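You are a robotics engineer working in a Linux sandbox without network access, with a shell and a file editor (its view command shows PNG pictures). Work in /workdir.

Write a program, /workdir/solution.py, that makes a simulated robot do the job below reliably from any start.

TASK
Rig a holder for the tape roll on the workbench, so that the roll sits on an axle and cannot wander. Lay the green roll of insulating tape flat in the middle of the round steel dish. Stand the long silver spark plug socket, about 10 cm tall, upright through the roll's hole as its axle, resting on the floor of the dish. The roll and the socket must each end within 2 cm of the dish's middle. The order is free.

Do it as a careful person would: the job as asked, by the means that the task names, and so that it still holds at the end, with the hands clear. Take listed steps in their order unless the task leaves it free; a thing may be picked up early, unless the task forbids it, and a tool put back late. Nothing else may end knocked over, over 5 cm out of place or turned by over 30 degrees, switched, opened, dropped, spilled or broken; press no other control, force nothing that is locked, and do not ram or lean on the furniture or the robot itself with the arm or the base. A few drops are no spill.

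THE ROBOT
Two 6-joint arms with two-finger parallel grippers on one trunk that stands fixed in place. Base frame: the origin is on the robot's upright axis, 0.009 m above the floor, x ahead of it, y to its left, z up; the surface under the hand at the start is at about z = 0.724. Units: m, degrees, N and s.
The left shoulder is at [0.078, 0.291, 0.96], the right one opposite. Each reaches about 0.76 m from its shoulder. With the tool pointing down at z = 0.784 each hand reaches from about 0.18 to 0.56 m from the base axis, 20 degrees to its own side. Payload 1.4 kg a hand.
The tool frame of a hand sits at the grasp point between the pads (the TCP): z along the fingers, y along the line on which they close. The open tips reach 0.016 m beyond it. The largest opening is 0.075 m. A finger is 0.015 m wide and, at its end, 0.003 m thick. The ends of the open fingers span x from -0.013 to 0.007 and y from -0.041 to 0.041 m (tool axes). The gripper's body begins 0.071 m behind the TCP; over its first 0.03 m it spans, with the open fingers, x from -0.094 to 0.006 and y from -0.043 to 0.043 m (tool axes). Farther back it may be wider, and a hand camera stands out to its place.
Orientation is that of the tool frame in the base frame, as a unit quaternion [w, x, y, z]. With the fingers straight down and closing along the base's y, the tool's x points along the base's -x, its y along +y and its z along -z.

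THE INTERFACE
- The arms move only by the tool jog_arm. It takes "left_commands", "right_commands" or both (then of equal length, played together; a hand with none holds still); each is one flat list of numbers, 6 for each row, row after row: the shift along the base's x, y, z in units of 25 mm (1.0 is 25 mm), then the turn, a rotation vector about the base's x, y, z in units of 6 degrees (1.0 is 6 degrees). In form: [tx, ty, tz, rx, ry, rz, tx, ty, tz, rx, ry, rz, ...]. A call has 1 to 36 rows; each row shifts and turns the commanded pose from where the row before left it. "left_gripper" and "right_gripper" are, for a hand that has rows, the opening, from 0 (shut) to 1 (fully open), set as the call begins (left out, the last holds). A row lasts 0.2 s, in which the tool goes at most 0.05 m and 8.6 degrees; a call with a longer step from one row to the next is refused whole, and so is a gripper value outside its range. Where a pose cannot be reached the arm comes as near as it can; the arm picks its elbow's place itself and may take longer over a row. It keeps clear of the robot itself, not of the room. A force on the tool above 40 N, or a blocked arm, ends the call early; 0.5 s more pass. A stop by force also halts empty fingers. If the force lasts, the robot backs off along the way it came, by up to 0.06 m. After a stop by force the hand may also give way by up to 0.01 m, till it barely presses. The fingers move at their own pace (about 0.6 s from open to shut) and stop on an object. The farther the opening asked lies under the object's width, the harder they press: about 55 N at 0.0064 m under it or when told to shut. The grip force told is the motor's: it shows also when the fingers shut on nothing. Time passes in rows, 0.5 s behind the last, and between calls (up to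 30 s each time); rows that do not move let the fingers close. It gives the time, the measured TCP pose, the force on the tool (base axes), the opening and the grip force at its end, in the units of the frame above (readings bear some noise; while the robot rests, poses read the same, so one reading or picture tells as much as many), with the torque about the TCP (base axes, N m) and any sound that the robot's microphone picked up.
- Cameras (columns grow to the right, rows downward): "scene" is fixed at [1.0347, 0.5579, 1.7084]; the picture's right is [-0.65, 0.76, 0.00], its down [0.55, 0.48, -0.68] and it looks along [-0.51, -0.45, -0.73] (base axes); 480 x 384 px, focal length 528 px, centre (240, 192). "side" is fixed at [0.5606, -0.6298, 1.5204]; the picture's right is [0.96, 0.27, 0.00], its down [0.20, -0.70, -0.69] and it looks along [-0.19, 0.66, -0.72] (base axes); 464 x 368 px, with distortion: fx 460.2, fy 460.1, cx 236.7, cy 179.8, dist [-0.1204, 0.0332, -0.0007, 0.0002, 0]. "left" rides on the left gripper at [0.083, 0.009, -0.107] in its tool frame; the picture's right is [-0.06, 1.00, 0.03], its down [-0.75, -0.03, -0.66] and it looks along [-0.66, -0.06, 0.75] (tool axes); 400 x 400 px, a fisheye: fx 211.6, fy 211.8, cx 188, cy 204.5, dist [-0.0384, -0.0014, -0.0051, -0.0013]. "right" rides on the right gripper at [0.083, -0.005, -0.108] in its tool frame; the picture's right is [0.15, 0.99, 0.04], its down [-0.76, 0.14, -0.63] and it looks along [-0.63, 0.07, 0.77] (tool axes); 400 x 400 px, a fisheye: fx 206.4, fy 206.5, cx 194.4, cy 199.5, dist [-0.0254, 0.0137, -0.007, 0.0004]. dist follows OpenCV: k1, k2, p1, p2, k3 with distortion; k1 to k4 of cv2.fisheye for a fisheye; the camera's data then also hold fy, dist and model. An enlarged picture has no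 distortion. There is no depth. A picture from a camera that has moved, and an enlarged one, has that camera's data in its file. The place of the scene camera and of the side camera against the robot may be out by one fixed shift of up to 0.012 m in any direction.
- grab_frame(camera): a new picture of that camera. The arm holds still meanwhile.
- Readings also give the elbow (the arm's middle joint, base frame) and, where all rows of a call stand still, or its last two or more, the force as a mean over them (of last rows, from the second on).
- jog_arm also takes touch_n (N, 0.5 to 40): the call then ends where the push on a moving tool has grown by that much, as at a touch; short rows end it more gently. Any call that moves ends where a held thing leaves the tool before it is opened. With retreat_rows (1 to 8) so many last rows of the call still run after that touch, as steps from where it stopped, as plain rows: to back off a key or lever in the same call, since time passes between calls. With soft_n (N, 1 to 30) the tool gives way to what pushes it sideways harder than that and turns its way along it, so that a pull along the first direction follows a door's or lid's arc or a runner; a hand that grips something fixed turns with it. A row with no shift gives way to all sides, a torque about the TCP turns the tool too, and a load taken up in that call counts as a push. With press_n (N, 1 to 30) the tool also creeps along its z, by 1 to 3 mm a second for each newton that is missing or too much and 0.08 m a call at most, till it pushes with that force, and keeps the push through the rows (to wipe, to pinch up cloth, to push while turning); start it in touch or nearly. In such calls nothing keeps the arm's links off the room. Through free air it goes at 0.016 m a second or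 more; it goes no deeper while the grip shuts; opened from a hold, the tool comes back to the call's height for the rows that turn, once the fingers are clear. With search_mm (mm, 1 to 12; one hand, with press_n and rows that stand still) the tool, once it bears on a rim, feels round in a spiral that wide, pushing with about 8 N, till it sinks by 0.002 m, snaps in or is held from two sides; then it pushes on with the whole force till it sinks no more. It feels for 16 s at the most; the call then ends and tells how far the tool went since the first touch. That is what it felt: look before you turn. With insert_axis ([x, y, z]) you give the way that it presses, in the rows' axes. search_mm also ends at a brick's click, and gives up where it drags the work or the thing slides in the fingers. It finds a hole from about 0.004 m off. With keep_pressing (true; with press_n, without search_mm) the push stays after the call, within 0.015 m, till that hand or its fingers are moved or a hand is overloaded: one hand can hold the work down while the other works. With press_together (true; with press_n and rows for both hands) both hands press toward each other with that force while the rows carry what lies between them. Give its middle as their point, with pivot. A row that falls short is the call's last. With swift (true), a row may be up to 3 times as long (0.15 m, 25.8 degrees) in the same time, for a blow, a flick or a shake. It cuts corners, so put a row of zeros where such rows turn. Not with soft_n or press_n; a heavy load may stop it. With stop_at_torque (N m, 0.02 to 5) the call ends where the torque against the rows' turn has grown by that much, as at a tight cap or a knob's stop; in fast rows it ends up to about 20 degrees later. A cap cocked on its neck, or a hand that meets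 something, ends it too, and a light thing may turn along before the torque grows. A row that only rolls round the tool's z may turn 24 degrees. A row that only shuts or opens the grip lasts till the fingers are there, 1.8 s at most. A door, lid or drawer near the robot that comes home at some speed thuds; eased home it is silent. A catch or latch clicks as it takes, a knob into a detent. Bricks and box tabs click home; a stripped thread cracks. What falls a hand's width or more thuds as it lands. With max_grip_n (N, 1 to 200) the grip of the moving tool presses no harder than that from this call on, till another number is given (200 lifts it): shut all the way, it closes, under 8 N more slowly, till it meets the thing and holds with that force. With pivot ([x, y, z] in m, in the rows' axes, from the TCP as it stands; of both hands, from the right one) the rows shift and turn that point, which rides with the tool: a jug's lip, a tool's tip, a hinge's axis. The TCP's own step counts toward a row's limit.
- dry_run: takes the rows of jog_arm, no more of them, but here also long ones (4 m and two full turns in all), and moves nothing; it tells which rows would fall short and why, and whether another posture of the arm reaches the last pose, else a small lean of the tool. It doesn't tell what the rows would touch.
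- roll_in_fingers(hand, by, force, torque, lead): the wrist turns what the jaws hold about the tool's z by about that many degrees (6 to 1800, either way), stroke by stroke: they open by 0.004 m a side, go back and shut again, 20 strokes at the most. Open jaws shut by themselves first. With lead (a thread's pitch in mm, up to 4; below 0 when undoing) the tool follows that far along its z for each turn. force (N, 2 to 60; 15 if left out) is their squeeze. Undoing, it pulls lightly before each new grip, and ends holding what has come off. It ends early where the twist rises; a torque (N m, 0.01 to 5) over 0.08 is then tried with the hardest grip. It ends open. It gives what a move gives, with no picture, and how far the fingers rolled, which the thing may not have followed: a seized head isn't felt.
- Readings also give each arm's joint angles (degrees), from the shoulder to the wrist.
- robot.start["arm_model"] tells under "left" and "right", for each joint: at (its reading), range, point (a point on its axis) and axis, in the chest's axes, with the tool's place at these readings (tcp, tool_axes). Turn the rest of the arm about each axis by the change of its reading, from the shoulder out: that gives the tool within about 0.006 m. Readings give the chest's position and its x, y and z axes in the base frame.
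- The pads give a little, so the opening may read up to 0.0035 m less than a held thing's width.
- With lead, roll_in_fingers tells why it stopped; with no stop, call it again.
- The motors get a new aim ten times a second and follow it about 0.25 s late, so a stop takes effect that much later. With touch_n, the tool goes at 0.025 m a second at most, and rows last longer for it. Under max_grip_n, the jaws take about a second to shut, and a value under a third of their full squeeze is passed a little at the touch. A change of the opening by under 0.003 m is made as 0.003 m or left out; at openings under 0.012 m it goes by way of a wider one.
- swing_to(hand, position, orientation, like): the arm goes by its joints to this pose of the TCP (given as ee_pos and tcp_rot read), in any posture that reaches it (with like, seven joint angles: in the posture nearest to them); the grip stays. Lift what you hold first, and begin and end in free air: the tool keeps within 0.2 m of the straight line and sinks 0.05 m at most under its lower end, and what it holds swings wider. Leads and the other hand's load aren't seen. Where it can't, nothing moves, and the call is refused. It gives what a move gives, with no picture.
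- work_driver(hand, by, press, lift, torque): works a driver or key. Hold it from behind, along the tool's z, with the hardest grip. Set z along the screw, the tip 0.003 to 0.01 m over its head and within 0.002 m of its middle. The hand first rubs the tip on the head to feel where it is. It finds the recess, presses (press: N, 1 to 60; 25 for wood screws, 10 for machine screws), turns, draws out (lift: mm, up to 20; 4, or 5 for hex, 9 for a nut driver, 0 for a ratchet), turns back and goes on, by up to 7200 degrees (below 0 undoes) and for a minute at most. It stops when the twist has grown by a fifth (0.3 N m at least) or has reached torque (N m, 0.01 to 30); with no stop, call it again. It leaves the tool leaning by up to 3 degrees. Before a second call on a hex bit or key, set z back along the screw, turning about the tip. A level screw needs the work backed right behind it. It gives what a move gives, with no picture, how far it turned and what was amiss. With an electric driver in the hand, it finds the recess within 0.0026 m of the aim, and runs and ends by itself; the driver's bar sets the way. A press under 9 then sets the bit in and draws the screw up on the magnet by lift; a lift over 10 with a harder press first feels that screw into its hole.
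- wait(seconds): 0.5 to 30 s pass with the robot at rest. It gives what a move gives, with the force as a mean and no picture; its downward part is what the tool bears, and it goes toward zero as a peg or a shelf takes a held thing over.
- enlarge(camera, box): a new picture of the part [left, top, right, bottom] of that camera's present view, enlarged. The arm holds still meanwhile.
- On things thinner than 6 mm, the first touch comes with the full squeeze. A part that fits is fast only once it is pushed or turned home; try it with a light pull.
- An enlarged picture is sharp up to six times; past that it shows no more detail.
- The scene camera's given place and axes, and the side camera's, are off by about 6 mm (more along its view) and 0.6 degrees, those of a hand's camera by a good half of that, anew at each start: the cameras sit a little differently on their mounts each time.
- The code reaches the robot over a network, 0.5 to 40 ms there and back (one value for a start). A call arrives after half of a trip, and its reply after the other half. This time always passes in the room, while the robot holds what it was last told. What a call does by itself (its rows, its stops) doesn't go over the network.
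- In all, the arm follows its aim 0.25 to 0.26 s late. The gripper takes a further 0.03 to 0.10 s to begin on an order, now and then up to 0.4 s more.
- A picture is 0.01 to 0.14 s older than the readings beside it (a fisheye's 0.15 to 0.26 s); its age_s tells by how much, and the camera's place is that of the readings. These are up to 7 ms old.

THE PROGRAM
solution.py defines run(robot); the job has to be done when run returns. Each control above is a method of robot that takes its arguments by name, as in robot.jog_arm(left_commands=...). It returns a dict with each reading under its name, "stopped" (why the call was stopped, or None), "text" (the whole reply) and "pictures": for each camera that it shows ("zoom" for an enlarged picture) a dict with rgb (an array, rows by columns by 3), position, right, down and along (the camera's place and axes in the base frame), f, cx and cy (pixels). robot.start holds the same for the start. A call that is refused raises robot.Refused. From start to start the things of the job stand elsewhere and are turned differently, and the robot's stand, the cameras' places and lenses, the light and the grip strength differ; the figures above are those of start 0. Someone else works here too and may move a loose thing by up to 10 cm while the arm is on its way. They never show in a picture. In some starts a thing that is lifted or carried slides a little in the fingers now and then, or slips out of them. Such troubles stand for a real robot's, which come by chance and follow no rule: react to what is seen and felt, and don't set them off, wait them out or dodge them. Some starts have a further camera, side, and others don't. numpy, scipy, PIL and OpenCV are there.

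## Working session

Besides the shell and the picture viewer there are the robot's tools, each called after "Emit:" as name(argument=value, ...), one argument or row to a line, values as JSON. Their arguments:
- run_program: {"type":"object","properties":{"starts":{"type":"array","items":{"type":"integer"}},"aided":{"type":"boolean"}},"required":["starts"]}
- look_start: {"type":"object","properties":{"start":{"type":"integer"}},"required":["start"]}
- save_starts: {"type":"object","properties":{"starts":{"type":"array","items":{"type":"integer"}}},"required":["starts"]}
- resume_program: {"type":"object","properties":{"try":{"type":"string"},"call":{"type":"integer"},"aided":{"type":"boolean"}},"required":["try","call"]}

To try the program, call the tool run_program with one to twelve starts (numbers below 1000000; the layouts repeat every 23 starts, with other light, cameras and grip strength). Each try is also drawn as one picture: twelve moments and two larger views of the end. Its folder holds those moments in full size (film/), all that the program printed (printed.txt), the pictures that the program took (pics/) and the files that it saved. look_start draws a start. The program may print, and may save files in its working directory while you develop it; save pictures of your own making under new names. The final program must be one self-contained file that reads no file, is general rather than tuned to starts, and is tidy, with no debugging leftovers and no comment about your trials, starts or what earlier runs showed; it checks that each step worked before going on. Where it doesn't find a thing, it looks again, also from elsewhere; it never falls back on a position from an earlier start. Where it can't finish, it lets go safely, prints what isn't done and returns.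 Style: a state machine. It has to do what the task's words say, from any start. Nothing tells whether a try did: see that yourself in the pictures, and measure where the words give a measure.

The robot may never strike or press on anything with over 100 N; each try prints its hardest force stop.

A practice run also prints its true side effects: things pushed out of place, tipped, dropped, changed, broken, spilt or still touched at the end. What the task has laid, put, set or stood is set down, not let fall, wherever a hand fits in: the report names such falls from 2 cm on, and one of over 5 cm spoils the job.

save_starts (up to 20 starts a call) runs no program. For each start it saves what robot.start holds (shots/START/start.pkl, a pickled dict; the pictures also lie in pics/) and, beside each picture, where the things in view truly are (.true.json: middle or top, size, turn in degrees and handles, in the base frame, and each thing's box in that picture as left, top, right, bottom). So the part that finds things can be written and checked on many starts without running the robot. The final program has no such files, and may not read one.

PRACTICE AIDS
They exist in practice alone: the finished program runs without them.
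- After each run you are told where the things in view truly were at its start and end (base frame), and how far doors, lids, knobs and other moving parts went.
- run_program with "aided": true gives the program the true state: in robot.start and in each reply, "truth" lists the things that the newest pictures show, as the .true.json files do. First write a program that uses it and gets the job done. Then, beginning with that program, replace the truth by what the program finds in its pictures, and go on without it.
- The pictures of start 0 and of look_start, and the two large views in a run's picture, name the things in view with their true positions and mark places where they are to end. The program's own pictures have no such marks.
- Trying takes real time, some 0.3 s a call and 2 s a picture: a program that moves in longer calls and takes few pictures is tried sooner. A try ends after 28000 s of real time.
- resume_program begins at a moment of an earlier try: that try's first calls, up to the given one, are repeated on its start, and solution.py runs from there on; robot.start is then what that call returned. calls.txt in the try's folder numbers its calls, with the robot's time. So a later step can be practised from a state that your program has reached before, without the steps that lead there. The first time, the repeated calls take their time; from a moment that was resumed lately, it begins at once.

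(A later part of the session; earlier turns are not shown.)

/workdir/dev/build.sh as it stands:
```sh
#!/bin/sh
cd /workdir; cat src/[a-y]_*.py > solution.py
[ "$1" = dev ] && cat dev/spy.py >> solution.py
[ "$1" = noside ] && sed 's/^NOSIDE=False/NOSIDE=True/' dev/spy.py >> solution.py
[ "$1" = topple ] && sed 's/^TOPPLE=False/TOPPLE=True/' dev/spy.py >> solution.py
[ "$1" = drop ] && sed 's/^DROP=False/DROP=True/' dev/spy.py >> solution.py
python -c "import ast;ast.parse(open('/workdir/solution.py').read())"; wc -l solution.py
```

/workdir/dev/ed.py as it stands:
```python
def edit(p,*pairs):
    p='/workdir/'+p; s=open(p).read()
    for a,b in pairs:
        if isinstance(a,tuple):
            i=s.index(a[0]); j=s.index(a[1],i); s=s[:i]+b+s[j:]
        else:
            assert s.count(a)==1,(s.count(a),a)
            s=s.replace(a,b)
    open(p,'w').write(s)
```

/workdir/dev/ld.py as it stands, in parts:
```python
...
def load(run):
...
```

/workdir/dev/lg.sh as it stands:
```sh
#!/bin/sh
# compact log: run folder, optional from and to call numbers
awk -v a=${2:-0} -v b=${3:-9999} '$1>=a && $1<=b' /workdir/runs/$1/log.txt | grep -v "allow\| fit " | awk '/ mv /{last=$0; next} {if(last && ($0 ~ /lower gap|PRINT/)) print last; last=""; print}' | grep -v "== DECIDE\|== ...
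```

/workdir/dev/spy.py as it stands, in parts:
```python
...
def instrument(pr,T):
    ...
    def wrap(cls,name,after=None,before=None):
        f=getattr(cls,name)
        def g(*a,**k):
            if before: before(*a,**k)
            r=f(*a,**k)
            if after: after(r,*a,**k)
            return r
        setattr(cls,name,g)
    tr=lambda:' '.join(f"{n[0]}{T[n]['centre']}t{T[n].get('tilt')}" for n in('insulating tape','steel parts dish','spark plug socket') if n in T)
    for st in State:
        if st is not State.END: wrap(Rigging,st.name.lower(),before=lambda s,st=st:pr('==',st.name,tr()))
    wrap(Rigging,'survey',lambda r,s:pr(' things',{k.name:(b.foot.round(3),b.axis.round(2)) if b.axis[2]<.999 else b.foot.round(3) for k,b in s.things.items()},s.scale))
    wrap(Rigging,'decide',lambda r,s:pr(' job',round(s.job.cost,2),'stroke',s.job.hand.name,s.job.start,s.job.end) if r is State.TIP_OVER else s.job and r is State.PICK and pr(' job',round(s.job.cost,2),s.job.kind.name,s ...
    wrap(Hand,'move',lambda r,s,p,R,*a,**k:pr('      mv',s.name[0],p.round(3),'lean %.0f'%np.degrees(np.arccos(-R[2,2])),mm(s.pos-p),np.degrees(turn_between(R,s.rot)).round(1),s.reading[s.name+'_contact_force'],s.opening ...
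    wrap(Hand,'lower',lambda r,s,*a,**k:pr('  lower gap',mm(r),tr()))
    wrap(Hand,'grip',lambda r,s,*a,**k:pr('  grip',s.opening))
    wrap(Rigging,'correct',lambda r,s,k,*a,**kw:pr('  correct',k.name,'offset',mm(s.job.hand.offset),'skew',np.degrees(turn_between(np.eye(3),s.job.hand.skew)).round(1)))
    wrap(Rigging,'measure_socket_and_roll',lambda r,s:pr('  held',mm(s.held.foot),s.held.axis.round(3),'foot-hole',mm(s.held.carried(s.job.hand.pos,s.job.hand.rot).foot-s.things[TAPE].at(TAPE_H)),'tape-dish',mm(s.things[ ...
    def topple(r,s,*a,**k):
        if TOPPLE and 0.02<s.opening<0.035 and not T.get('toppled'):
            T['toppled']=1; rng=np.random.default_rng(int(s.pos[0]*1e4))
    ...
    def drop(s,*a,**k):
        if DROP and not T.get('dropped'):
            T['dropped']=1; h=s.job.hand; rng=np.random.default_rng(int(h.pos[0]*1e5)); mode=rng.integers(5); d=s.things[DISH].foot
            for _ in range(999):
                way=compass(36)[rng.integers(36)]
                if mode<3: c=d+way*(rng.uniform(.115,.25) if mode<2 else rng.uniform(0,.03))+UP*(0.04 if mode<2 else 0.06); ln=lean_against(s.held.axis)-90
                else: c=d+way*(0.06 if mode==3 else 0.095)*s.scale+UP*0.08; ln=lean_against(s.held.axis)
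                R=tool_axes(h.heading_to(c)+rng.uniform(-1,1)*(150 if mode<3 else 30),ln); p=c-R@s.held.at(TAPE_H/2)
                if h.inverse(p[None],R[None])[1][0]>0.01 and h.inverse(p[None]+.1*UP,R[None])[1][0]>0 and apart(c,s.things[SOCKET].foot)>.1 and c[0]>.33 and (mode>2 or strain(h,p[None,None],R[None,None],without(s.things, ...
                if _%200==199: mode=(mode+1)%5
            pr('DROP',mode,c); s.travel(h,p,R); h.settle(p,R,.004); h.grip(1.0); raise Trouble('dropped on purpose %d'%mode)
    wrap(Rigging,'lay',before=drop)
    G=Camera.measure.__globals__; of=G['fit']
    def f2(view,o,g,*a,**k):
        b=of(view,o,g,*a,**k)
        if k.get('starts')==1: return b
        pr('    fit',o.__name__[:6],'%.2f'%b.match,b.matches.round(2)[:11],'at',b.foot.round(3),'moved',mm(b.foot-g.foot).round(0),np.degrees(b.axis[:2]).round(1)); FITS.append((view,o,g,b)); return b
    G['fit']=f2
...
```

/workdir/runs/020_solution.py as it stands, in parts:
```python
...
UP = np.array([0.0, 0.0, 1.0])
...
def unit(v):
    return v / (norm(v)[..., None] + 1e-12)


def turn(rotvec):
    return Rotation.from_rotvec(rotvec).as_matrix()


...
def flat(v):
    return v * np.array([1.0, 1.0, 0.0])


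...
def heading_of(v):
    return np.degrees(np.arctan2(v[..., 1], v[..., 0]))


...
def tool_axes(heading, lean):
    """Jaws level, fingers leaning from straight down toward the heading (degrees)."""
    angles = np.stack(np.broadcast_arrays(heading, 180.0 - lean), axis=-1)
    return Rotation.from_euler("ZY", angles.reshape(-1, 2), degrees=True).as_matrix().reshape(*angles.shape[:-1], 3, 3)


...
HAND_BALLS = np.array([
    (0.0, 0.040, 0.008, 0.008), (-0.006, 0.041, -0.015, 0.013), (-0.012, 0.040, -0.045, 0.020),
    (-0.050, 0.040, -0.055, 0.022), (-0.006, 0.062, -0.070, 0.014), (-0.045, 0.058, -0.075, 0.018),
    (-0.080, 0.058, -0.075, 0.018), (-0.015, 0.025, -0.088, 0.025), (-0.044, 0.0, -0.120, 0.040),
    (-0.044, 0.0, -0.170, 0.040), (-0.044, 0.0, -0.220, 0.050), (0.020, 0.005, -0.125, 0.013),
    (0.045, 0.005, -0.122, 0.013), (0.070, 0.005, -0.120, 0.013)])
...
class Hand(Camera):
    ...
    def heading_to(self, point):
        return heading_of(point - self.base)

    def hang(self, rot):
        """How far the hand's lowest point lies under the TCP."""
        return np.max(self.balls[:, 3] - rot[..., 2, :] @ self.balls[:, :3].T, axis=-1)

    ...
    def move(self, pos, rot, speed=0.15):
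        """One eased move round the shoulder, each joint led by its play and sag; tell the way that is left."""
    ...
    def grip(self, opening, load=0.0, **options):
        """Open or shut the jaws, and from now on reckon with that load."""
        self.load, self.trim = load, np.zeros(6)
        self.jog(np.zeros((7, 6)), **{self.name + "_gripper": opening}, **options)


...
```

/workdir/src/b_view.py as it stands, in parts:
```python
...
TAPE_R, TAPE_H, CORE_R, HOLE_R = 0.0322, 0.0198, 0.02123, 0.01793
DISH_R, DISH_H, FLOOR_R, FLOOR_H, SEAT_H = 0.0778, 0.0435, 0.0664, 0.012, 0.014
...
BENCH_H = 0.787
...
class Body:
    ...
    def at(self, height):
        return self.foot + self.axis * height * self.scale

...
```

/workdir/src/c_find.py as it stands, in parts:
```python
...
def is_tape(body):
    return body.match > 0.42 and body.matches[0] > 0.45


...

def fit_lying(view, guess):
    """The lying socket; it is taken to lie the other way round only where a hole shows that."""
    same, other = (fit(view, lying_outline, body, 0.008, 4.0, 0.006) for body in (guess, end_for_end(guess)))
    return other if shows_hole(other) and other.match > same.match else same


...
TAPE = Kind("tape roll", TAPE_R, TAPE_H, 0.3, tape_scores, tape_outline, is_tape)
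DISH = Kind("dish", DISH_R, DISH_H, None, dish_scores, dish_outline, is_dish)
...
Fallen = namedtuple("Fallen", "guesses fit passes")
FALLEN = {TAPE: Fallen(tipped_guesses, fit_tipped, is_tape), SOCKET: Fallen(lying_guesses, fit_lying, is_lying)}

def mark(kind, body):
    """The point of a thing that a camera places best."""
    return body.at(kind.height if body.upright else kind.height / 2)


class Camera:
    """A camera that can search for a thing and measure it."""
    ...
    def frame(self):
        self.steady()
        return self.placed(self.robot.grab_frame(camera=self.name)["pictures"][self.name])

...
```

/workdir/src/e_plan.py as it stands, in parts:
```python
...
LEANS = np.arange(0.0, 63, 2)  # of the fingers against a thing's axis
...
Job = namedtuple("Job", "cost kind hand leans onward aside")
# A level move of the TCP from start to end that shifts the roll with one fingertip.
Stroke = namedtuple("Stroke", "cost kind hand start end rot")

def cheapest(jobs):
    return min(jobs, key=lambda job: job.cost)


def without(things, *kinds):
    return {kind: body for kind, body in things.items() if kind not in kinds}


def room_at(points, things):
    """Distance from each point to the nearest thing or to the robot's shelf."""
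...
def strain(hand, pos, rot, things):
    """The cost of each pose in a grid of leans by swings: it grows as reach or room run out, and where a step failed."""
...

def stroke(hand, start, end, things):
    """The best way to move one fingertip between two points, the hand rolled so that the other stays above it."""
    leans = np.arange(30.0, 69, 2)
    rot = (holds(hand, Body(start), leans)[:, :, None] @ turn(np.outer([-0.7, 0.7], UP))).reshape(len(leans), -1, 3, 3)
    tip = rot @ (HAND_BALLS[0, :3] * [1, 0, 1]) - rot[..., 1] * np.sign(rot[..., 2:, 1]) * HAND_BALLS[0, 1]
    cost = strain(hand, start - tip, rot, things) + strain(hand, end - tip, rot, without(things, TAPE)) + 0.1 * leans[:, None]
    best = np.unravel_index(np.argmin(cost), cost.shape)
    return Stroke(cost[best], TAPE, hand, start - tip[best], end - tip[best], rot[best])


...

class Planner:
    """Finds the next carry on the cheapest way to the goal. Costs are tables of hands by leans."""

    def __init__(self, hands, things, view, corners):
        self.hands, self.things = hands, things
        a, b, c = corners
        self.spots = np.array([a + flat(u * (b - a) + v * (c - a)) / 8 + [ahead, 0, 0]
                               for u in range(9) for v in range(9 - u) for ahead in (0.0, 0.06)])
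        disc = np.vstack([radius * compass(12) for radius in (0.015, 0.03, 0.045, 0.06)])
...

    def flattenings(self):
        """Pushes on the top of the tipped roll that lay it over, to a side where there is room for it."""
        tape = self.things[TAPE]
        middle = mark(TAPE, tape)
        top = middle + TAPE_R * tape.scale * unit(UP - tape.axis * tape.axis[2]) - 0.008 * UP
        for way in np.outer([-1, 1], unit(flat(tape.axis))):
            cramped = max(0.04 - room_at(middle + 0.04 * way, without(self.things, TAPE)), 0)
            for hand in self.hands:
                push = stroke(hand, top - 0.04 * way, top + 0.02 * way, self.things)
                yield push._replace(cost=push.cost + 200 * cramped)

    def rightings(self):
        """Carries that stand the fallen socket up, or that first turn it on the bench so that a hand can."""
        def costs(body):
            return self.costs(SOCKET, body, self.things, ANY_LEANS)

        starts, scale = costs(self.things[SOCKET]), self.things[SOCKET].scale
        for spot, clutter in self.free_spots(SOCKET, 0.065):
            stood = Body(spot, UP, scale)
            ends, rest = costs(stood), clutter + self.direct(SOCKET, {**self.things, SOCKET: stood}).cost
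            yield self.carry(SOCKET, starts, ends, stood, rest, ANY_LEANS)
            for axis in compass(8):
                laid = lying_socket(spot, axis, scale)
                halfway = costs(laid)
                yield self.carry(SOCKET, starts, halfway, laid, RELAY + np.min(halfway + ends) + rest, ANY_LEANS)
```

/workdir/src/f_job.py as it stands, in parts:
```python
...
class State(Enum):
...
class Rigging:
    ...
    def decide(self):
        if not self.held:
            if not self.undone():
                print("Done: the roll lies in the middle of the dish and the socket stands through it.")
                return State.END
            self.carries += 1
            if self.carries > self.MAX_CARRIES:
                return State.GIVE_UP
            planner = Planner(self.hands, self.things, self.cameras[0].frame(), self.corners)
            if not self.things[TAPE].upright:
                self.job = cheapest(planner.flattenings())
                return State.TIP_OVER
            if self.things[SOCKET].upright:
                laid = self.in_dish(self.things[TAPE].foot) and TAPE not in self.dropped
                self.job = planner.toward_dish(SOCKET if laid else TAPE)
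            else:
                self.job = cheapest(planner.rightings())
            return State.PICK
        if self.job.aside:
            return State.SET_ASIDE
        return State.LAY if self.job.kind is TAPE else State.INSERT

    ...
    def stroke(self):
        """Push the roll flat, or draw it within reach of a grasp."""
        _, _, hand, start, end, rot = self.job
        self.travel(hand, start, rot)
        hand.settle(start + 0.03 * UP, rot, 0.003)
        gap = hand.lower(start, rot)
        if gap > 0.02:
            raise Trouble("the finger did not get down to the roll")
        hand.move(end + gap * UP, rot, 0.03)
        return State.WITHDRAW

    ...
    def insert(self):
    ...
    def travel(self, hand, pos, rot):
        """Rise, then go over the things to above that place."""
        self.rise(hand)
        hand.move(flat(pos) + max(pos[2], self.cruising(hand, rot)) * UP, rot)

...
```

```bash
cd /workdir && for s in 27 29 31; do echo "--- $s"; grep " fit tape" runs/022_start$s/log.txt | awk '$1>36 && $1<115' | awk '$4>0.3' | cut -c1-150; done; cat dev/fits.py; python - <<'E'
import pickle
for s,a,b in((27,78,88),(29,84,94)):
    st,rec=pickle.load(open(f'runs/022_start{s}/rec.pkl','rb'))
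    for i in range(a,b):
        n,k,r=rec[i-1]; h='left' if s==27 else 'right'
        print(s,i,n,r.get('clock'),r.get(h+'_ee_pos'),[t['centre'] for t in r.get('truth',[]) if 'dish' in t['name']])
E
```

```text
--- 27
 49     fit tape_o 0.93 [0.97 0.97 0.97 0.95 0.85 0.13 0.98] at [0.389 0.147 0.833] moved [ 0. -0.  0.] [-46.9 -19.4]
 71     fit tape_o 0.46 [0.83 0.39 0.16 0.69 0.01 0.09 0.06] at [0.388 0.128 0.818] moved [1. 0. 0.] [-18.8 -21.4]
104     fit tape_o 0.78 [0.85 0.51 0.88 0.85 0.92 0.04 0.98] at [0.366 0.098 0.835] moved [ 0. -0.  0.] [-43.2 -37.6]
--- 29
 38     fit tape_o 0.95 [0.98 0.98 0.98 0.88 0.85 0.74 0.98] at [ 0.455 -0.05   0.805] moved [-2.  4.  0.] [-0.1  0.6]
 44     fit tape_o 0.91 [0.97 0.93 0.98 0.84 0.76 0.97 0.43] at [ 0.447 -0.043  0.81 ] moved [ 0.  7. -7.] [ 1.6 -2.1]
 44     fit tape_o 0.91 [0.97 0.93 0.98 0.83 0.76 0.97 0.43] at [ 0.447 -0.043  0.81 ] moved [-2. -5.  5.] [ 1.6 -2.1]
 44     fit tape_o 0.91 [0.97 0.93 0.98 0.83 0.76 0.97 0.43] at [ 0.447 -0.043  0.81 ] moved [ -2. -15.  17.] [ 1.6 -2.1]
 44     fit tape_o 0.91 [0.97 0.93 0.98 0.84 0.76 0.97 0.43] at [ 0.447 -0.043  0.81 ] moved [  2.  20. -19.] [ 1.6 -2.1]
 45     fit tape_o 0.91 [0.98 0.91 0.98 0.84 0.76 0.97 0.47] at [ 0.447 -0.043  0.81 ] moved [-8.  7.  5.] [ 1.5 -2.1]
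 51     fit tape_o 0.87 [0.96 0.85 0.96 0.8  0.78 0.98 0.14] at [ 0.458 -0.051  0.804] moved [ 4. -0. -1.] [-0.8  0. ]
 77     fit tape_o 0.68 [0.83 0.11 0.55 0.97 0.96 0.96 0.83] at [ 0.552 -0.089  0.836] moved [0. 0. 0.] [46.3 33.7]
112     fit tape_o 0.80 [0.94 0.19 0.92 0.95 0.97 0.88 0.83] at [ 0.588 -0.137  0.838] moved [-0. -0. -0.] [46.3 33.7]
--- 31
 53     fit tape_o 0.87 [0.89 0.86 0.85 0.84 0.9  0.92 0.77] at [0.531 0.374 0.818] moved [-1. -4.  3.] [ 13.1 -49.7]
 73     fit tape_o 0.77 [0.86 0.38 0.78 0.93 0.89 0.77 0.88] at [0.534 0.36  0.823] moved [-0. -0.  0.] [ 15.7 -55.1]
 96     fit tape_o 0.93 [0.95 0.96 0.91 0.98 0.83 0.92 0.63] at [0.546 0.314 0.791] moved [-0. -1.  1.] [-0.1 -0.2]
102     fit tape_o 0.92 [0.93 0.98 0.94 0.98 0.83 0.91 0.42] at [0.532 0.329 0.798] moved [ 0.  6. -4.] [ 3.8 -4.8]
102     fit tape_o 0.92 [0.93 0.98 0.94 0.98 0.83 0.91 0.42] at [0.532 0.329 0.798] moved [-2. -6.  8.] [ 3.8 -4.9]
102     fit tape_o 0.92 [0.93 0.98 0.94 0.98 0.83 0.91 0.42] at [0.532 0.329 0.798] moved [  3.  19. -16.] [ 3.8 -4.8]
102     fit tape_o 0.92 [0.93 0.98 0.94 0.98 0.83 0.91 0.42] at [0.532 0.329 0.798] moved [ -5. -16.  20.] [ 3.8 -4.9]
103     fit tape_o 0.92 [0.93 0.98 0.94 0.97 0.82 0.91 0.47] at [0.532 0.329 0.798] moved [-15.  14.   8.] [ 3.5 -5.1]
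110     fit tape_o 0.88 [0.97 0.97 0.95 0.87 0.36 0.74 0.86] at [0.543 0.314 0.788] moved [-4. -1. -2.] [8.3 2.5]
import re,glob,sys,numpy as np
np.set_printoptions(precision=2,suppress=True,linewidth=200)
what=sys.argv[1]; idx={'tape_o':0,'dish_o':1,'socket':2}[what]
rows=[]
for f in sorted(glob.glob('/workdir/runs/0*/log.txt')):
    if int(f.split('/')[3][:3])<int(sys.argv[2]): continue
    T=None
    for l in open(f):
        m=re.findall(r'[is]\[([-\d., ]+)\]t(\d+)',l)
        if len(m)==3: T=np.array(eval(m[idx][0])); tilt=int(m[idx][1])
        m=re.match(r' *(\d+) +fit '+what+r' ([\d.]+) \[(.*?)\] at \[(.*?)\]',l)
        if m and T is not None:
            ms=np.array(m[3].split(),float); p=np.array(m[4].split(),float)
            rows.append((f.split('/')[3],int(m[1]),float(m[2]),ms,np.linalg.norm((p-T)[:2])+(tilt>30)))
best={}
for r in rows:
    if r[:2] not in best or r[2]>best[r[:2]][2]: best[r[:2]]=r
g=(lambda r:max(r[3][-6:].mean(),r[3][3:5].mean())-(r[3][:2].mean()<.2)) if what=='socket' else (lambda r:r[3][0])
tr=sorted([r for r in best.values() if r[4]<0.035],key=lambda r:r[2]+g(r)); fa=sorted([r for r in best.values() if r[4]>=0.035],key=lambda r:-r[2]-g(r))
print(len(tr),len(fa))
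for n,L in(('true',tr),('false',fa)):
    for r in L[:int(sys.argv[3])]: print(n,r[0],r[1],r[2],round(g(r),2),r[3][:5],round(r[4],3))
27 78 enlarge None None [[0.456, 0.184, 0.825]]
27 79 enlarge None None [[0.456, 0.184, 0.825]]
27 80 enlarge None None [[0.456, 0.184, 0.825]]
27 81 jog_arm 77.0 [0.434, 0.2017, 0.9695] [[0.456, 0.184, 0.825]]
27 82 jog_arm 78.1 [0.4367, 0.2006, 0.8815] [[0.499, 0.145, 0.825]]
27 83 jog_arm 78.9 [0.4334, 0.2025, 0.873] [[0.51, 0.135, 0.825]]
27 84 jog_arm 79.6 [0.4358, 0.2007, 0.8679] [[0.51, 0.135, 0.825]]
27 85 jog_arm 80.3 [0.4303, 0.2037, 0.8621] [[0.506, 0.136, 0.832]]
27 86 jog_arm 81.1 [0.4259, 0.205, 0.8547] [[0.5, 0.137, 0.839]]
27 87 jog_arm 81.8 [0.4351, 0.2011, 0.8463] [[0.507, 0.135, 0.844]]
29 84 enlarge None None [[0.661, -0.013, 0.824]]
29 85 enlarge None None [[0.661, -0.013, 0.824]]
29 86 enlarge None None [[0.661, -0.013, 0.824]]
29 87 jog_arm 75.6 [0.5824, -0.0174, 0.9761] [[0.661, -0.013, 0.824]]
29 88 jog_arm 76.7 [0.5908, -0.0156, 0.915] [[0.661, -0.013, 0.824]]
29 89 jog_arm 77.5 [0.5858, -0.0169, 0.9033] [[0.661, -0.013, 0.824]]
29 90 jog_arm 78.2 [0.5885, -0.0137, 0.8973] [[0.661, -0.013, 0.824]]
29 91 jog_arm 78.9 [0.5877, -0.0141, 0.8889] [[0.648, 0.013, 0.824]]
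29 92 jog_arm 79.6 [0.5884, -0.0146, 0.8824] [[0.622, 0.067, 0.824]]
29 93 jog_arm 80.3 [0.5881, -0.0141, 0.8775] [[0.622, 0.067, 0.824]]
```

```bash
cd /workdir && python - <<'E'
import sys; sys.path.insert(0,'dev')
from ed import edit
edit('src/c_find.py',
("def fit_lying(view, guess):",'''def is_tipped(body):
    return is_tape(body) and body.match > 0.57


def fit_lying(view, guess):'''),
("fit_tipped, is_tape)","fit_tipped, is_tipped)"))
edit('src/e_plan.py',
(("def stroke(hand, start, end, things):","class Planner"),'''def best_stroke(hand, starts, way, rot, opening, things, extra):
    """The cheapest in a grid of strokes, each with its extra cost."""
    cost = extra + strain(hand, starts, rot, things) + strain(hand, starts + way, rot, without(things, TAPE))
    best = np.unravel_index(np.argmin(cost), cost.shape)
    return Stroke(cost[best], TAPE, hand, starts[best], way, rot[best], opening)


def hook(hand, things):
    """A pull toward the shoulder, the hand rolled so that one fingertip is in the roll's hole."""
    hole, leans = things[TAPE].at(0.8 * TAPE_H), np.arange(46.0, 69, 2)
    rot = tool_axes(hand.heading_to(hole), leans)[:, None] @ turn(np.outer([-0.7, 0.7], UP))
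    starts = hole - np.einsum("lsij,sj->lsi", rot, HAND_BALLS[0, :3] * [[1, 1, 1], [1, -1, 1]])
    return best_stroke(hand, starts, 0.06 * unit(flat(hand.base - hole)), rot, 1.0, without(things, TAPE), 0.15 * leans[:, None])


def shoves(hand, things):
    """Pushes that lay the tipped roll over, to either side; the fingers form a fork from which it cannot roll."""
    tape, rim = things[TAPE], things[DISH].at(DISH_H)[2]
    top = mark(TAPE, tape) + TAPE_R * tape.scale * unit(UP - tape.axis * tape.axis[2])
    for way in np.outer([-1, 1], unit(flat(tape.axis))):
        rot = tool_axes(heading_of(way) + np.arange(0, 360, 90), LEANS[:, None])
        starts = flat(top) - 0.07 * way + (max(top[2] - 0.02, rim + 0.005) + hand.hang(rot))[..., None] * UP
        cramped = max(0.04 - room_at(mark(TAPE, tape) + 0.04 * way, without(things, TAPE)), 0)
        yield best_stroke(hand, starts, 0.11 * way, rot, 0.45, things, 200 * cramped + ((LEANS[:, None] - 18) / 40) ** 2)


'''),
(("# A level move of the TCP from start","\n\ndef cheapest"),'''# A level move of the TCP, from start by way, that shifts the roll without gripping it.
Stroke = namedtuple("Stroke", "cost kind hand start way rot opening")
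'''),
(("    def flattenings(self):","    def rightings"),""))
edit('src/f_job.py',
('''            planner = Planner(self.hands, self.things, self.cameras[0].frame(), self.corners)
            if not self.things[TAPE].upright:
                self.job = cheapest(planner.flattenings())
                return State.TIP_OVER
''','''            if not self.things[TAPE].upright:
                self.job = cheapest(shove for hand in self.hands for shove in shoves(hand, self.things))
                return State.TIP_OVER
            planner = Planner(self.hands, self.things, self.cameras[0].frame(), self.corners)
'''),
('''        _, _, hand, start, end, rot = self.job
        self.travel(hand, start, rot)
''','''        _, _, hand, start, way, rot, opening = self.job
        self.travel(hand, start, rot)
        hand.grip(opening)
'''),
("hand.move(end + gap * UP, rot, 0.03)","hand.move(start + way + max(gap, 0) * UP, rot, 0.03)"))
edit('dev/spy.py',("s.job.start,s.job.end","s.job.start,s.job.way"),("mode=rng.integers(5)","mode=[0,0,2,4,4][rng.integers(5)]"))
E
sh dev/build.sh drop
```

```text
1497 solution.py
```

Emit:
run_program(
  starts=[27,29,31,30,42,24,25,26],
  aided=true,
)

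```text
start 27: the program ran to its end; ended at 315 s after 306 calls; force stops 0; side effects: none; picture: runs/023_start27/film.png
truly, at the start (base frame, m): insulating tape middle [0.536, -0.149, 0.813], turned 122.0 degrees; steel parts dish middle [0.456, 0.184, 0.825], turned -171.0 degrees; spark plug socket middle [0.517, -0.036, 0.854], turned 37.0 degrees; ratchet middle [0.581, -0.536, 0.82], turned -95.0 degrees; socket middle [0.705, -0.407, 0.818], turned -134.0 degrees; extension bar middle [0.704, -0.561, 0.813], turned -82.0 degrees
truly, at the end (base frame, m): insulating tape middle [0.457, 0.183, 0.828], turned -117.0 degrees; steel parts dish middle [0.456, 0.184, 0.825], turned -171.0 degrees; spark plug socket middle [0.456, 0.184, 0.869], turned 46.0 degrees; ratchet middle [0.581, -0.536, 0.82], turned -95.0 degrees
LAY: dropped on purpose 0
PICK: stopped in row 5 (left hand): the held thing left the tool; the commanded pose is now the measured one
Done: the roll lies in the middle of the dish and the socket stands through it.

start 29: the program ran to its end; ended at 163 s after 175 calls; force stops 0; side effects: none; picture: runs/023_start29/film.png
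truly, at the start (base frame, m): insulating tape middle [0.46, -0.049, 0.812], turned 61.0 degrees; steel parts dish middle [0.661, -0.013, 0.824], turned -80.0 degrees; spark plug socket middle [0.431, 0.038, 0.853], turned 148.0 degrees; ratchet middle [0.569, -0.532, 0.82], turned -108.0 degrees; socket middle [0.673, -0.455, 0.817], turned -129.0 degrees; plastic tub middle [0.769, -0.251, 0.849], turned -53.0 degrees; extension bar middle [0.683, -0.581, 0.812], turned -113.0 degrees
truly, at the end (base frame, m): insulating tape middle [0.672, -0.086, 0.827], turned -113.0 degrees; steel parts dish middle [0.67, -0.089, 0.824], turned -82.0 degrees; spark plug socket middle [0.671, -0.085, 0.868], turned 136.0 degrees; ratchet middle [0.569, -0.532, 0.82], turned -108.0 degrees; socket middle [0.673, -0.455, 0.817], turned -129.0 degrees
truly, parts that move: jack stand release lever turns from 0 (shut) to 48 (open) degrees: -0 at the start, -0 to -0 on the way, -0 at the end; jack stand post slides from 0 (shut) to 140 (open) mm: 27.6 at the start, 27.6 to 27.6 on the way, 27.6 at the end
LAY: stopped in row 6 (right hand): the held thing left the tool; the commanded pose is now the measured one
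PICK: stopped in row 7 (left hand): the held thing left the tool; the commanded pose is now the measured one
Done: the roll lies in the middle of the dish and the socket stands through it.

start 31: the program ran to its end; ended at 138 s after 155 calls; force stops 0; side effects: none; picture: runs/023_start31/film.png
truly, at the start (base frame, m): insulating tape middle [0.503, 0.251, 0.802], turned -163.0 degrees; steel parts dish middle [0.519, 0.466, 0.814], turned 100.0 degrees; spark plug socket middle [0.402, 0.373, 0.842], turned 38.0 degrees; new spark plug middle [0.528, -0.343, 0.805], turned -36.0 degrees; spark plug carton middle [0.533, -0.336, 0.802], turned -126.0 degrees; wire brush middle [0.493, -0.412, 0.811], turned -86.0 degrees; ratchet middle [0.468, -0.086, 0.809], turned -98.0 degrees; new air filter middle [0.588, -0.432, 0.802], turned -96.0 degrees; extension bar middle [0.573, -0.136, 0.801], turned -76.0 degrees; funnel middle [0.691, -0.254, 0.86], turned -116.0 degrees; socket middle [0.557, -0.013, 0.806], turned -50.0 degrees; spare jack stand release lever middle [0.726, -0.451, 0.976], turned to -0.0 degrees (shut 0.0, open 48.0); spare jack stand middle [0.767, -0.469, 0.921], turned -82.0 degrees; spare jack stand post middle [0.765, -0.469, 1.004], slid to -0.0 (shut 0.0, open 0.139)
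truly, at the end (base frame, m): insulating tape middle [0.523, 0.468, 0.816], turned -47.0 degrees; steel parts dish middle [0.519, 0.466, 0.814], turned 100.0 degrees; spark plug socket middle [0.519, 0.466, 0.857], turned 46.0 degrees; wire brush middle [0.493, -0.412, 0.811], turned -86.0 degrees; new spark plug middle [0.528, -0.343, 0.805], turned -36.0 degrees; spark plug carton middle [0.533, -0.336, 0.802], turned -126.0 degrees; new air filter middle [0.588, -0.432, 0.802], turned -96.0 degrees
truly, parts that move: spare jack stand release lever turns from 0 (shut) to 48 (open) degrees: -0 at the start, -0 to -0 on the way, -0 at the end; spare jack stand post slides from 0 (shut) to 139 (open) mm: -0 at the start, -0 to -0 on the way, -0 at the end; jack stand release lever turns from 0 (shut) to 48 (open) degrees: -0 at the start, -0 to -0 on the way, -0 at the end
LAY: dropped on purpose 0
Done: the roll lies in the middle of the dish and the socket stands through it.

start 30: the program ran to its end; ended at 224 s after 231 calls; force stops 0; side effects: none; picture: runs/023_start30/film.png
truly, at the start (base frame, m): insulating tape middle [0.426, -0.753, 0.794], turned 139.0 degrees; steel parts dish middle [0.634, -0.35, 0.806], turned 138.0 degrees; spark plug socket middle [0.335, -0.578, 0.834], turned 117.0 degrees
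truly, at the end (base frame, m): insulating tape middle [0.638, -0.355, 0.808], turned -117.0 degrees; steel parts dish middle [0.634, -0.35, 0.806], turned 138.0 degrees; spark plug socket middle [0.635, -0.355, 0.849], turned 123.0 degrees
truly, parts that move: jack stand release lever turns from 0 (shut) to 48 (open) degrees: -0 at the start, -0 to -0 on the way, -0 at the end
LAY: stopped in row 5 (right hand): the held thing left the tool; the commanded pose is now the measured one
PICK: the tape roll is not where it was
LAY: stopped in row 2 (right hand): the held thing left the tool; the commanded pose is now the measured one
PICK: stopped in row 5 (right hand): the held thing left the tool; the commanded pose is now the measured one
Done: the roll lies in the middle of the dish and the socket stands through it.

start 42: the program ran to its end; ended at 629 s after 498 calls; force stops 0; side effects: insulating tape on the floor; insulating tape was dropped, not set down; picture: runs/023_start42/film.png
truly, at the start (base frame, m): insulating tape middle [0.736, -0.28, 0.797], turned 141.0 degrees; steel parts dish middle [0.598, 0.136, 0.809], turned 88.0 degrees; spark plug socket middle [0.533, -0.179, 0.837], turned -91.0 degrees
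truly, at the end (base frame, m): 
PICK: stopped in row 7 (right hand): the held thing left the tool; the commanded pose is now the measured one
LAY: dropped on purpose 4
Not found: tape roll
Not done: the roll is not laid in the middle of the dish; the socket is not stood through it there

start 24: the program ran to its end; ended at 135 s after 152 calls; force stops 0; side effects: none; picture: runs/023_start24/film.png
truly, at the start (base frame, m): insulating tape middle [0.533, -0.176, 0.717], turned -145.0 degrees; steel parts dish middle [0.713, 0.066, 0.728], turned -94.0 degrees; spark plug socket middle [0.567, 0.029, 0.753], turned -10.0 degrees; new spark plug middle [0.283, -0.579, 0.72], turned -47.0 degrees; ratchet middle [0.355, -0.395, 0.724], turned -132.0 degrees; spark plug carton middle [0.289, -0.573, 0.717], turned -137.0 degrees; wire brush middle [0.163, -0.592, 0.729], turned -138.0 degrees; extension bar middle [0.428, -0.519, 0.717], turned -162.0 degrees; socket middle [0.453, -0.422, 0.722], turned -104.0 degrees; spare jack stand release lever middle [0.296, -0.813, 0.872], turned to -0.0 degrees (shut 0.0, open 48.0); funnel middle [0.377, -0.702, 0.766], turned -130.0 degrees; lid middle [0.505, -0.743, 0.91], turned -101.0 degrees; spare jack stand post middle [0.311, -0.849, 0.897], slid to -0.0 (shut 0.0, open 0.123); new air filter middle [0.222, -0.751, 0.718], turned -106.0 degrees; motor oil bottle middle [0.505, -0.743, 0.813], turned -101.0 degrees; spare jack stand middle [0.312, -0.85, 0.823], turned -125.0 degrees
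truly, at the end (base frame, m): insulating tape middle [0.716, 0.067, 0.73], turned 177.0 degrees; steel parts dish middle [0.713, 0.066, 0.728], turned -94.0 degrees; spark plug socket middle [0.719, 0.067, 0.766], turned -22.0 degrees; new spark plug middle [0.283, -0.579, 0.72], turned -47.0 degrees; ratchet middle [0.355, -0.395, 0.724], turned -132.0 degrees; spark plug carton middle [0.289, -0.573, 0.717], turned -137.0 degrees; wire brush middle [0.163, -0.592, 0.729], turned -138.0 degrees; extension bar middle [0.428, -0.519, 0.717], turned -162.0 degrees; socket middle [0.453, -0.422, 0.722], turned -104.0 degrees; funnel middle [0.377, -0.702, 0.766], turned -130.0 degrees; spare jack stand release lever middle [0.296, -0.813, 0.872], turned to -0.0 degrees (shut 0.0, open 48.0); lid middle [0.505, -0.743, 0.91], turned -101.0 degrees; new air filter middle [0.222, -0.751, 0.718], turned -106.0 degrees; spare jack stand post middle [0.311, -0.849, 0.897], slid to -0.0 (shut 0.0, open 0.123); motor oil bottle middle [0.505, -0.743, 0.813], turned -101.0 degrees; spare jack stand middle [0.312, -0.85, 0.823], turned -125.0 degrees
truly, parts that move: spare jack stand release lever turns from 0 (shut) to 48 (open) degrees: -0 at the start, -0 to -0 on the way, -0 at the end; spare jack stand post slides from 0 (shut) to 123 (open) mm: -0 at the start, -0 to -0 on the way, -0 at the end
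LAY: dropped on purpose 4
Done: the roll lies in the middle of the dish and the socket stands through it.

start 25: the program ran to its end; ended at 142 s after 165 calls; force stops 0; side effects: none; picture: runs/023_start25/film.png
truly, at the start (base frame, m): insulating tape middle [0.378, -0.043, 0.743], turned 127.0 degrees; steel parts dish middle [0.665, 0.316, 0.754], turned 61.0 degrees; spark plug socket middle [0.475, 0.215, 0.78], turned -84.0 degrees; ratchet middle [0.306, -0.31, 0.75], turned -97.0 degrees; extension bar middle [0.392, -0.378, 0.743], turned -117.0 degrees; new spark plug middle [0.28, -0.544, 0.746], turned 10.0 degrees; funnel middle [0.435, -0.526, 0.796], turned -95.0 degrees; spark plug carton middle [0.278, -0.536, 0.743], turned -80.0 degrees; socket middle [0.459, -0.28, 0.747], turned -123.0 degrees; wire brush middle [0.172, -0.538, 0.753], turned -124.0 degrees; new air filter middle [0.228, -0.608, 0.743], turned -134.0 degrees; spare jack stand release lever middle [0.318, -0.7, 0.904], turned to -0.0 degrees (shut 0.0, open 48.0); lid middle [0.502, -0.638, 0.943], turned -136.0 degrees; motor oil bottle middle [0.502, -0.638, 0.842], turned -136.0 degrees; spare jack stand post middle [0.336, -0.736, 0.929], slid to -0.0 (shut 0.0, open 0.128); spare jack stand middle [0.337, -0.737, 0.853], turned -120.0 degrees
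truly, at the end (base frame, m): insulating tape middle [0.668, 0.316, 0.757], turned -148.0 degrees; steel parts dish middle [0.665, 0.316, 0.754], turned 61.0 degrees; spark plug socket middle [0.67, 0.313, 0.794], turned -58.0 degrees; spare jack stand release lever middle [0.318, -0.7, 0.904], turned to -0.0 degrees (shut 0.0, open 48.0); new spark plug middle [0.28, -0.544, 0.746], turned 10.0 degrees; spark plug carton middle [0.278, -0.536, 0.743], turned -80.0 degrees; wire brush middle [0.172, -0.538, 0.753], turned -124.0 degrees; spare jack stand post middle [0.336, -0.736, 0.929], slid to -0.0 (shut 0.0, open 0.128); funnel middle [0.435, -0.526, 0.796], turned -95.0 degrees; new air filter middle [0.228, -0.608, 0.743], turned -134.0 degrees; ratchet middle [0.306, -0.31, 0.75], turned -97.0 degrees; lid middle [0.502, -0.638, 0.943], turned -136.0 degrees; extension bar middle [0.392, -0.378, 0.743], turned -117.0 degrees; spare jack stand middle [0.337, -0.737, 0.853], turned -120.0 degrees; motor oil bottle middle [0.502, -0.638, 0.842], turned -136.0 degrees; socket middle [0.459, -0.28, 0.747], turned -123.0 degrees
truly, parts that move: spare jack stand release lever turns from 0 (shut) to 48 (open) degrees: -0 at the start, -0 to -0 on the way, -0 at the end; spare jack stand post slides from 0 (shut) to 128 (open) mm: -0 at the start, -0 to -0 on the way, -0 at the end
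PICK: the tape roll is not where it was
LAY: dropped on purpose 4
Done: the roll lies in the middle of the dish and the socket stands through it.

start 26: the program ran to its end; ended at 617 s after 467 calls; force stops 0; side effects: insulating tape on the floor; insulating tape was dropped, not set down; picture: runs/023_start26/film.png
truly, at the start (base frame, m): insulating tape middle [0.556, -0.096, 0.788], turned 155.0 degrees; steel parts dish middle [0.613, 0.173, 0.8], turned -61.0 degrees; spark plug socket middle [0.478, 0.038, 0.828], turned 19.0 degrees; extension bar middle [0.297, -0.473, 0.787], turned -132.0 degrees; ratchet middle [0.237, -0.363, 0.796], turned -121.0 degrees; socket middle [0.38, -0.375, 0.792], turned -127.0 degrees; funnel middle [0.347, -0.645, 0.841], turned -117.0 degrees; new spark plug middle [0.152, -0.604, 0.791], turned -25.0 degrees; spark plug carton middle [0.155, -0.596, 0.788], turned -115.0 degrees; lid middle [0.457, -0.727, 1.001], turned -108.0 degrees; motor oil bottle middle [0.457, -0.727, 0.893], turned -108.0 degrees; new air filter middle [0.125, -0.696, 0.788], turned -137.0 degrees; wire brush middle [0.068, -0.619, 0.799], turned -127.0 degrees; spare jack stand post middle [0.234, -0.837, 0.986], slid to -0.0 (shut 0.0, open 0.137); spare jack stand middle [0.235, -0.838, 0.905], turned -123.0 degrees
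truly, at the end (base frame, m): steel parts dish middle [0.613, 0.173, 0.8], turned -61.0 degrees; spark plug socket middle [0.478, 0.038, 0.828], turned 19.0 degrees; extension bar middle [0.297, -0.473, 0.787], turned -132.0 degrees; ratchet middle [0.237, -0.363, 0.796], turned -121.0 degrees; funnel middle [0.347, -0.645, 0.841], turned -117.0 degrees; socket middle [0.38, -0.375, 0.792], turned -127.0 degrees; new spark plug middle [0.152, -0.604, 0.791], turned -25.0 degrees; spark plug carton middle [0.155, -0.596, 0.788], turned -115.0 degrees; lid middle [0.457, -0.727, 1.001], turned -108.0 degrees; spare jack stand release lever middle [0.216, -0.798, 0.959], turned to -0.0 degrees (shut 0.0, open 48.0); motor oil bottle middle [0.457, -0.727, 0.893], turned -108.0 degrees; new air filter middle [0.125, -0.696, 0.788], turned -137.0 degrees; spare jack stand post middle [0.234, -0.837, 0.986], slid to -0.0 (shut 0.0, open 0.137); wire brush middle [0.068, -0.619, 0.799], turned -127.0 degrees; spare jack stand middle [0.235, -0.838, 0.905], turned -123.0 degrees
truly, parts that move: spare jack stand post slides from 0 (shut) to 137 (open) mm: -0 at the start, -0 to -0 on the way, -0 at the end; spare jack stand release lever turns from 0 (shut) to 48 (open) degrees: -0 at the start, -0 to -0 on the way, -0 at the end
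LAY: dropped on purpose 0
Not found: tape roll
Not done: the roll is not laid in the middle of the dish; the socket is not stood through it there
```

```bash
cd /workdir && for s in 27 29 31 30 42 24 25 26; do echo "--- $s"; dev/lg.sh 023_start$s | grep "SURVEY\|PRINT\|job\|DROP" | tail -n +3 | sed 's/the held thing left.*/LEFT/' | cut -c1-130; done
```

```text
--- 27
 33 DROP 0 [ 0.3786 -0.0312  0.8434]
 37 PRINT LAY: dropped on purpose 0
 39 == SURVEY i[0.362, -0.065, 0.836]t90 s[0.456, 0.184, 0.825]t0 s[0.517, -0.036, 0.854]t0
 50  job 0.06 stroke left [ 0.3169 -0.007   0.868 ] [ 0.0818 -0.0735  0.    ]
 69 == SURVEY i[0.393, -0.092, 0.813]t0 s[0.456, 0.184, 0.825]t0 s[0.517, -0.036, 0.854]t0
 76  job 0.0 tape roll left None
116 == SURVEY i[0.458, 0.182, 0.828]t0 s[0.456, 0.184, 0.825]t0 s[0.517, -0.036, 0.854]t0
120  job 0.07 socket left None
142 PRINT PICK: stopped in row 5 (left hand): LEFT
144 == SURVEY i[0.458, 0.182, 0.828]t0 s[0.456, 0.184, 0.825]t0 s[0.571, -0.057, 0.816]t90
161  job 4.27 socket left (array([0.52 , 0.011, 0.818]), array([-0., -1.,  0.]))
203 == SURVEY i[0.458, 0.182, 0.828]t0 s[0.456, 0.184, 0.825]t0 s[0.526, -0.041, 0.816]t90
207  job 0.82 socket right (array([0.552, 0.071, 0.803]), array([0., 0., 1.]))
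252 == SURVEY i[0.458, 0.182, 0.828]t0 s[0.456, 0.184, 0.825]t0 s[0.555, 0.071, 0.854]t0
256  job 0.05 socket left None
303 == SURVEY i[0.457, 0.183, 0.828]t0 s[0.456, 0.184, 0.825]t0 s[0.456, 0.184, 0.869]t0
306 PRINT Done: the roll lies in the middle of the dish and the socket stands through it.
--- 29
 34 DROP 3 [ 0.6204 -0.0651  0.8845]
 35 PRINT LAY: stopped in row 6 (right hand): LEFT
 37 == SURVEY i[0.459, -0.05, 0.955]t1 s[0.661, -0.013, 0.824]t0 s[0.431, 0.038, 0.853]t0
 44  job 1.31 tape roll left None
 65 PRINT PICK: stopped in row 7 (left hand): LEFT
 67 == SURVEY i[0.517, -0.102, 0.812]t180 s[0.67, -0.089, 0.824]t0 s[0.431, 0.038, 0.853]t0
 74  job 0.54 tape roll right None
118 == SURVEY i[0.673, -0.085, 0.827]t180 s[0.67, -0.089, 0.824]t0 s[0.431, 0.038, 0.853]t0
122  job 0.36 socket right None
172 == SURVEY i[0.672, -0.086, 0.827]t180 s[0.67, -0.089, 0.824]t0 s[0.671, -0.085, 0.868]t0
175 PRINT Done: the roll lies in the middle of the dish and the socket stands through it.
--- 31
 32 DROP 0 [0.4448 0.6611 0.8304]
 39 PRINT LAY: dropped on purpose 0
 41 == SURVEY i[0.489, 0.667, 0.802]t0 s[0.519, 0.466, 0.814]t0 s[0.402, 0.373, 0.842]t0
 64  job 0.03 tape roll left None
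103 == SURVEY i[0.523, 0.469, 0.816]t0 s[0.519, 0.466, 0.814]t0 s[0.402, 0.373, 0.842]t0
107  job 0.0 socket left None
152 == SURVEY i[0.523, 0.468, 0.816]t0 s[0.519, 0.466, 0.814]t0 s[0.519, 0.466, 0.857]t0
155 PRINT Done: the roll lies in the middle of the dish and the socket stands through it.
--- 30
 30 DROP 0 [ 0.4208 -0.3421  0.8236]
 32 PRINT LAY: stopped in row 5 (right hand): LEFT
 36 == SURVEY i[0.409, -0.392, 0.794]t0 s[0.634, -0.35, 0.806]t0 s[0.335, -0.578, 0.834]t0
 53  job 0.02 tape roll right None
 66 PRINT PICK: the tape roll is not where it was
 68 == SURVEY i[0.437, -0.31, 0.794]t0 s[0.634, -0.35, 0.806]t0 s[0.335, -0.578, 0.834]t0
 75  job 0.09 tape roll right None
101 PRINT LAY: stopped in row 2 (right hand): LEFT
104 == SURVEY i[0.636, -0.355, 0.808]t0 s[0.634, -0.35, 0.806]t0 s[0.335, -0.578, 0.834]t0
111  job 0.75 tape roll right None
152 == SURVEY i[0.638, -0.355, 0.808]t0 s[0.634, -0.35, 0.806]t0 s[0.335, -0.578, 0.834]t0
156  job 0.06 socket right None
175 PRINT PICK: stopped in row 5 (right hand): LEFT
177 == SURVEY i[0.638, -0.355, 0.808]t0 s[0.634, -0.35, 0.806]t0 s[0.328, -0.566, 0.834]t0
181  job 0.11 socket right None
228 == SURVEY i[0.638, -0.355, 0.808]t0 s[0.634, -0.35, 0.806]t0 s[0.635, -0.355, 0.849]t0
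231 PRINT Done: the roll lies in the middle of the dish and the socket stands through it.
--- 42
 34 PRINT PICK: stopped in row 7 (right hand): LEFT
 37 == SURVEY i[0.733, -0.276, 0.797]t0 s[0.598, 0.136, 0.809]t0 s[0.533, -0.179, 0.837]t0
 41  job 1.02 tape roll right None
 61 DROP 4 [0.539  0.0765 0.8624]
 64 PRINT LAY: dropped on purpose 4
 66 == SURVEY i[0.391, -0.042, 0.012]t175 s[0.598, 0.136, 0.809]t0 s[0.533, -0.179, 0.837]t0
498 PRINT Not found: tape roll
498 PRINT Not done: the roll is not laid in the middle of the dish; the socket is not stood through it there
--- 24
 32 DROP 4 [0.645  0.1265 0.787 ]
 36 PRINT LAY: dropped on purpose 4
 38 == SURVEY i[0.576, 0.184, 0.717]t180 s[0.713, 0.066, 0.728]t0 s[0.567, 0.029, 0.753]t0
 55  job 3.43 tape roll left None
 97 == SURVEY i[0.715, 0.067, 0.73]t180 s[0.713, 0.066, 0.728]t0 s[0.567, 0.029, 0.753]t0
101  job 0.48 socket left None
149 == SURVEY i[0.716, 0.067, 0.73]t180 s[0.713, 0.066, 0.728]t0 s[0.719, 0.067, 0.766]t0
152 PRINT Done: the roll lies in the middle of the dish and the socket stands through it.
--- 25
 23 PRINT PICK: the tape roll is not where it was
 25 == SURVEY i[0.434, -0.026, 0.743]t0 s[0.665, 0.316, 0.754]t0 s[0.475, 0.215, 0.78]t0
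 32  job 0.11 tape roll left None
 51 DROP 4 [0.6527 0.2335 0.8139]
 54 PRINT LAY: dropped on purpose 4
 56 == SURVEY i[0.631, 0.147, 0.743]t180 s[0.665, 0.316, 0.754]t0 s[0.475, 0.215, 0.78]t0
 63  job 0.15 tape roll left None
107 == SURVEY i[0.669, 0.318, 0.757]t180 s[0.665, 0.316, 0.754]t0 s[0.475, 0.215, 0.78]t0
111  job 0.12 socket left None
162 == SURVEY i[0.668, 0.316, 0.757]t180 s[0.665, 0.316, 0.754]t0 s[0.67, 0.313, 0.794]t0
165 PRINT Done: the roll lies in the middle of the dish and the socket stands through it.
--- 26
 31 DROP 0 [0.4939 0.2188 0.8189]
 34 PRINT LAY: dropped on purpose 0
 36 == SURVEY i[0.203, 0.279, 0.001]t0 s[0.613, 0.173, 0.8]t0 s[0.478, 0.038, 0.828]t0
466 PRINT Not found: tape roll
467 PRINT Not done: the roll is not laid in the middle of the dish; the socket is not stood through it there
```

```bash
cd /workdir && python - <<'E'
import sys; sys.path.insert(0,'dev')
from ed import edit
edit('dev/spy.py',("    G=Camera.measure","""    def init(r,s,robot):
        if robot.start['clock']>1 and 'steel parts dish' in T: s.bench=T['steel parts dish']['foot_top_z'][0]; s.scale=s.bench/BENCH_H
    wrap(Rigging,'__init__',init)
    G=Camera.measure"""))
E
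sh dev/build.sh dev
```

```text
1500 solution.py
```

Emit:
resume_program(
  try="021_start4",
  call=35,
  aided=true,
)

```text
start 4: the program ran to its end; ended at 168 s after 145 calls; force stops 0; side effects: none; picture: runs/024_start4/film.png
truly, at the start (base frame, m): insulating tape middle [0.536, -0.149, 0.813], turned 122.0 degrees; steel parts dish middle [0.456, 0.184, 0.825], turned -171.0 degrees; spark plug socket middle [0.517, -0.036, 0.854], turned 37.0 degrees; ratchet middle [0.581, -0.536, 0.82], turned -95.0 degrees; socket middle [0.705, -0.407, 0.818], turned -134.0 degrees; extension bar middle [0.704, -0.561, 0.813], turned -82.0 degrees
truly, at the end (base frame, m): insulating tape middle [0.454, 0.184, 0.828], turned -88.0 degrees; steel parts dish middle [0.452, 0.183, 0.825], turned -167.0 degrees; spark plug socket middle [0.455, 0.184, 0.869], turned 46.0 degrees; ratchet middle [0.581, -0.536, 0.82], turned -95.0 degrees
Done: the roll lies in the middle of the dish and the socket stands through it.
```

Emit:
resume_program(
  try="022_start27",
  call=38,
  aided=true,
)

```text
start 27: the program ran to its end; ended at 253 s after 252 calls; force stops 0; side effects: none; picture: runs/025_start27/film.png
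truly, at the start (base frame, m): insulating tape middle [0.536, -0.149, 0.813], turned 122.0 degrees; steel parts dish middle [0.456, 0.184, 0.825], turned -171.0 degrees; spark plug socket middle [0.517, -0.036, 0.854], turned 37.0 degrees; ratchet middle [0.581, -0.536, 0.82], turned -95.0 degrees; socket middle [0.705, -0.407, 0.818], turned -134.0 degrees; extension bar middle [0.704, -0.561, 0.813], turned -82.0 degrees
truly, at the end (base frame, m): insulating tape middle [0.454, 0.182, 0.828], turned 140.0 degrees; steel parts dish middle [0.455, 0.183, 0.825], turned -172.0 degrees; spark plug socket middle [0.455, 0.179, 0.869], turned 108.0 degrees; ratchet middle [0.581, -0.536, 0.82], turned -95.0 degrees
PICK: the dish is not where it was
PICK: the tape roll is not where it was
Done: the roll lies in the middle of the dish and the socket stands through it.
```

Emit:
resume_program(
  try="022_start29",
  call=64,
  aided=true,
)

```text
start 29: the program ran to its end; ended at 222 s after 176 calls; force stops 0; side effects: none; picture: runs/026_start29/film.png
truly, at the start (base frame, m): insulating tape middle [0.46, -0.049, 0.812], turned 61.0 degrees; steel parts dish middle [0.661, -0.013, 0.824], turned -80.0 degrees; spark plug socket middle [0.431, 0.038, 0.853], turned 148.0 degrees; ratchet middle [0.569, -0.532, 0.82], turned -108.0 degrees; socket middle [0.673, -0.455, 0.817], turned -129.0 degrees; plastic tub middle [0.769, -0.251, 0.849], turned -53.0 degrees; extension bar middle [0.683, -0.581, 0.812], turned -113.0 degrees
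truly, at the end (base frame, m): insulating tape middle [0.624, 0.069, 0.827], turned 14.0 degrees; steel parts dish middle [0.623, 0.067, 0.824], turned -80.0 degrees; spark plug socket middle [0.625, 0.065, 0.868], turned 160.0 degrees; ratchet middle [0.569, -0.532, 0.82], turned -108.0 degrees
truly, parts that move: jack stand release lever turns from 0 (shut) to 48 (open) degrees: -0 at the start, -0 to -0 on the way, -0 at the end; jack stand post slides from 0 (shut) to 140 (open) mm: 27.6 at the start, 27.6 to 27.6 on the way, 27.6 at the end
Done: the roll lies in the middle of the dish and the socket stands through it.
```

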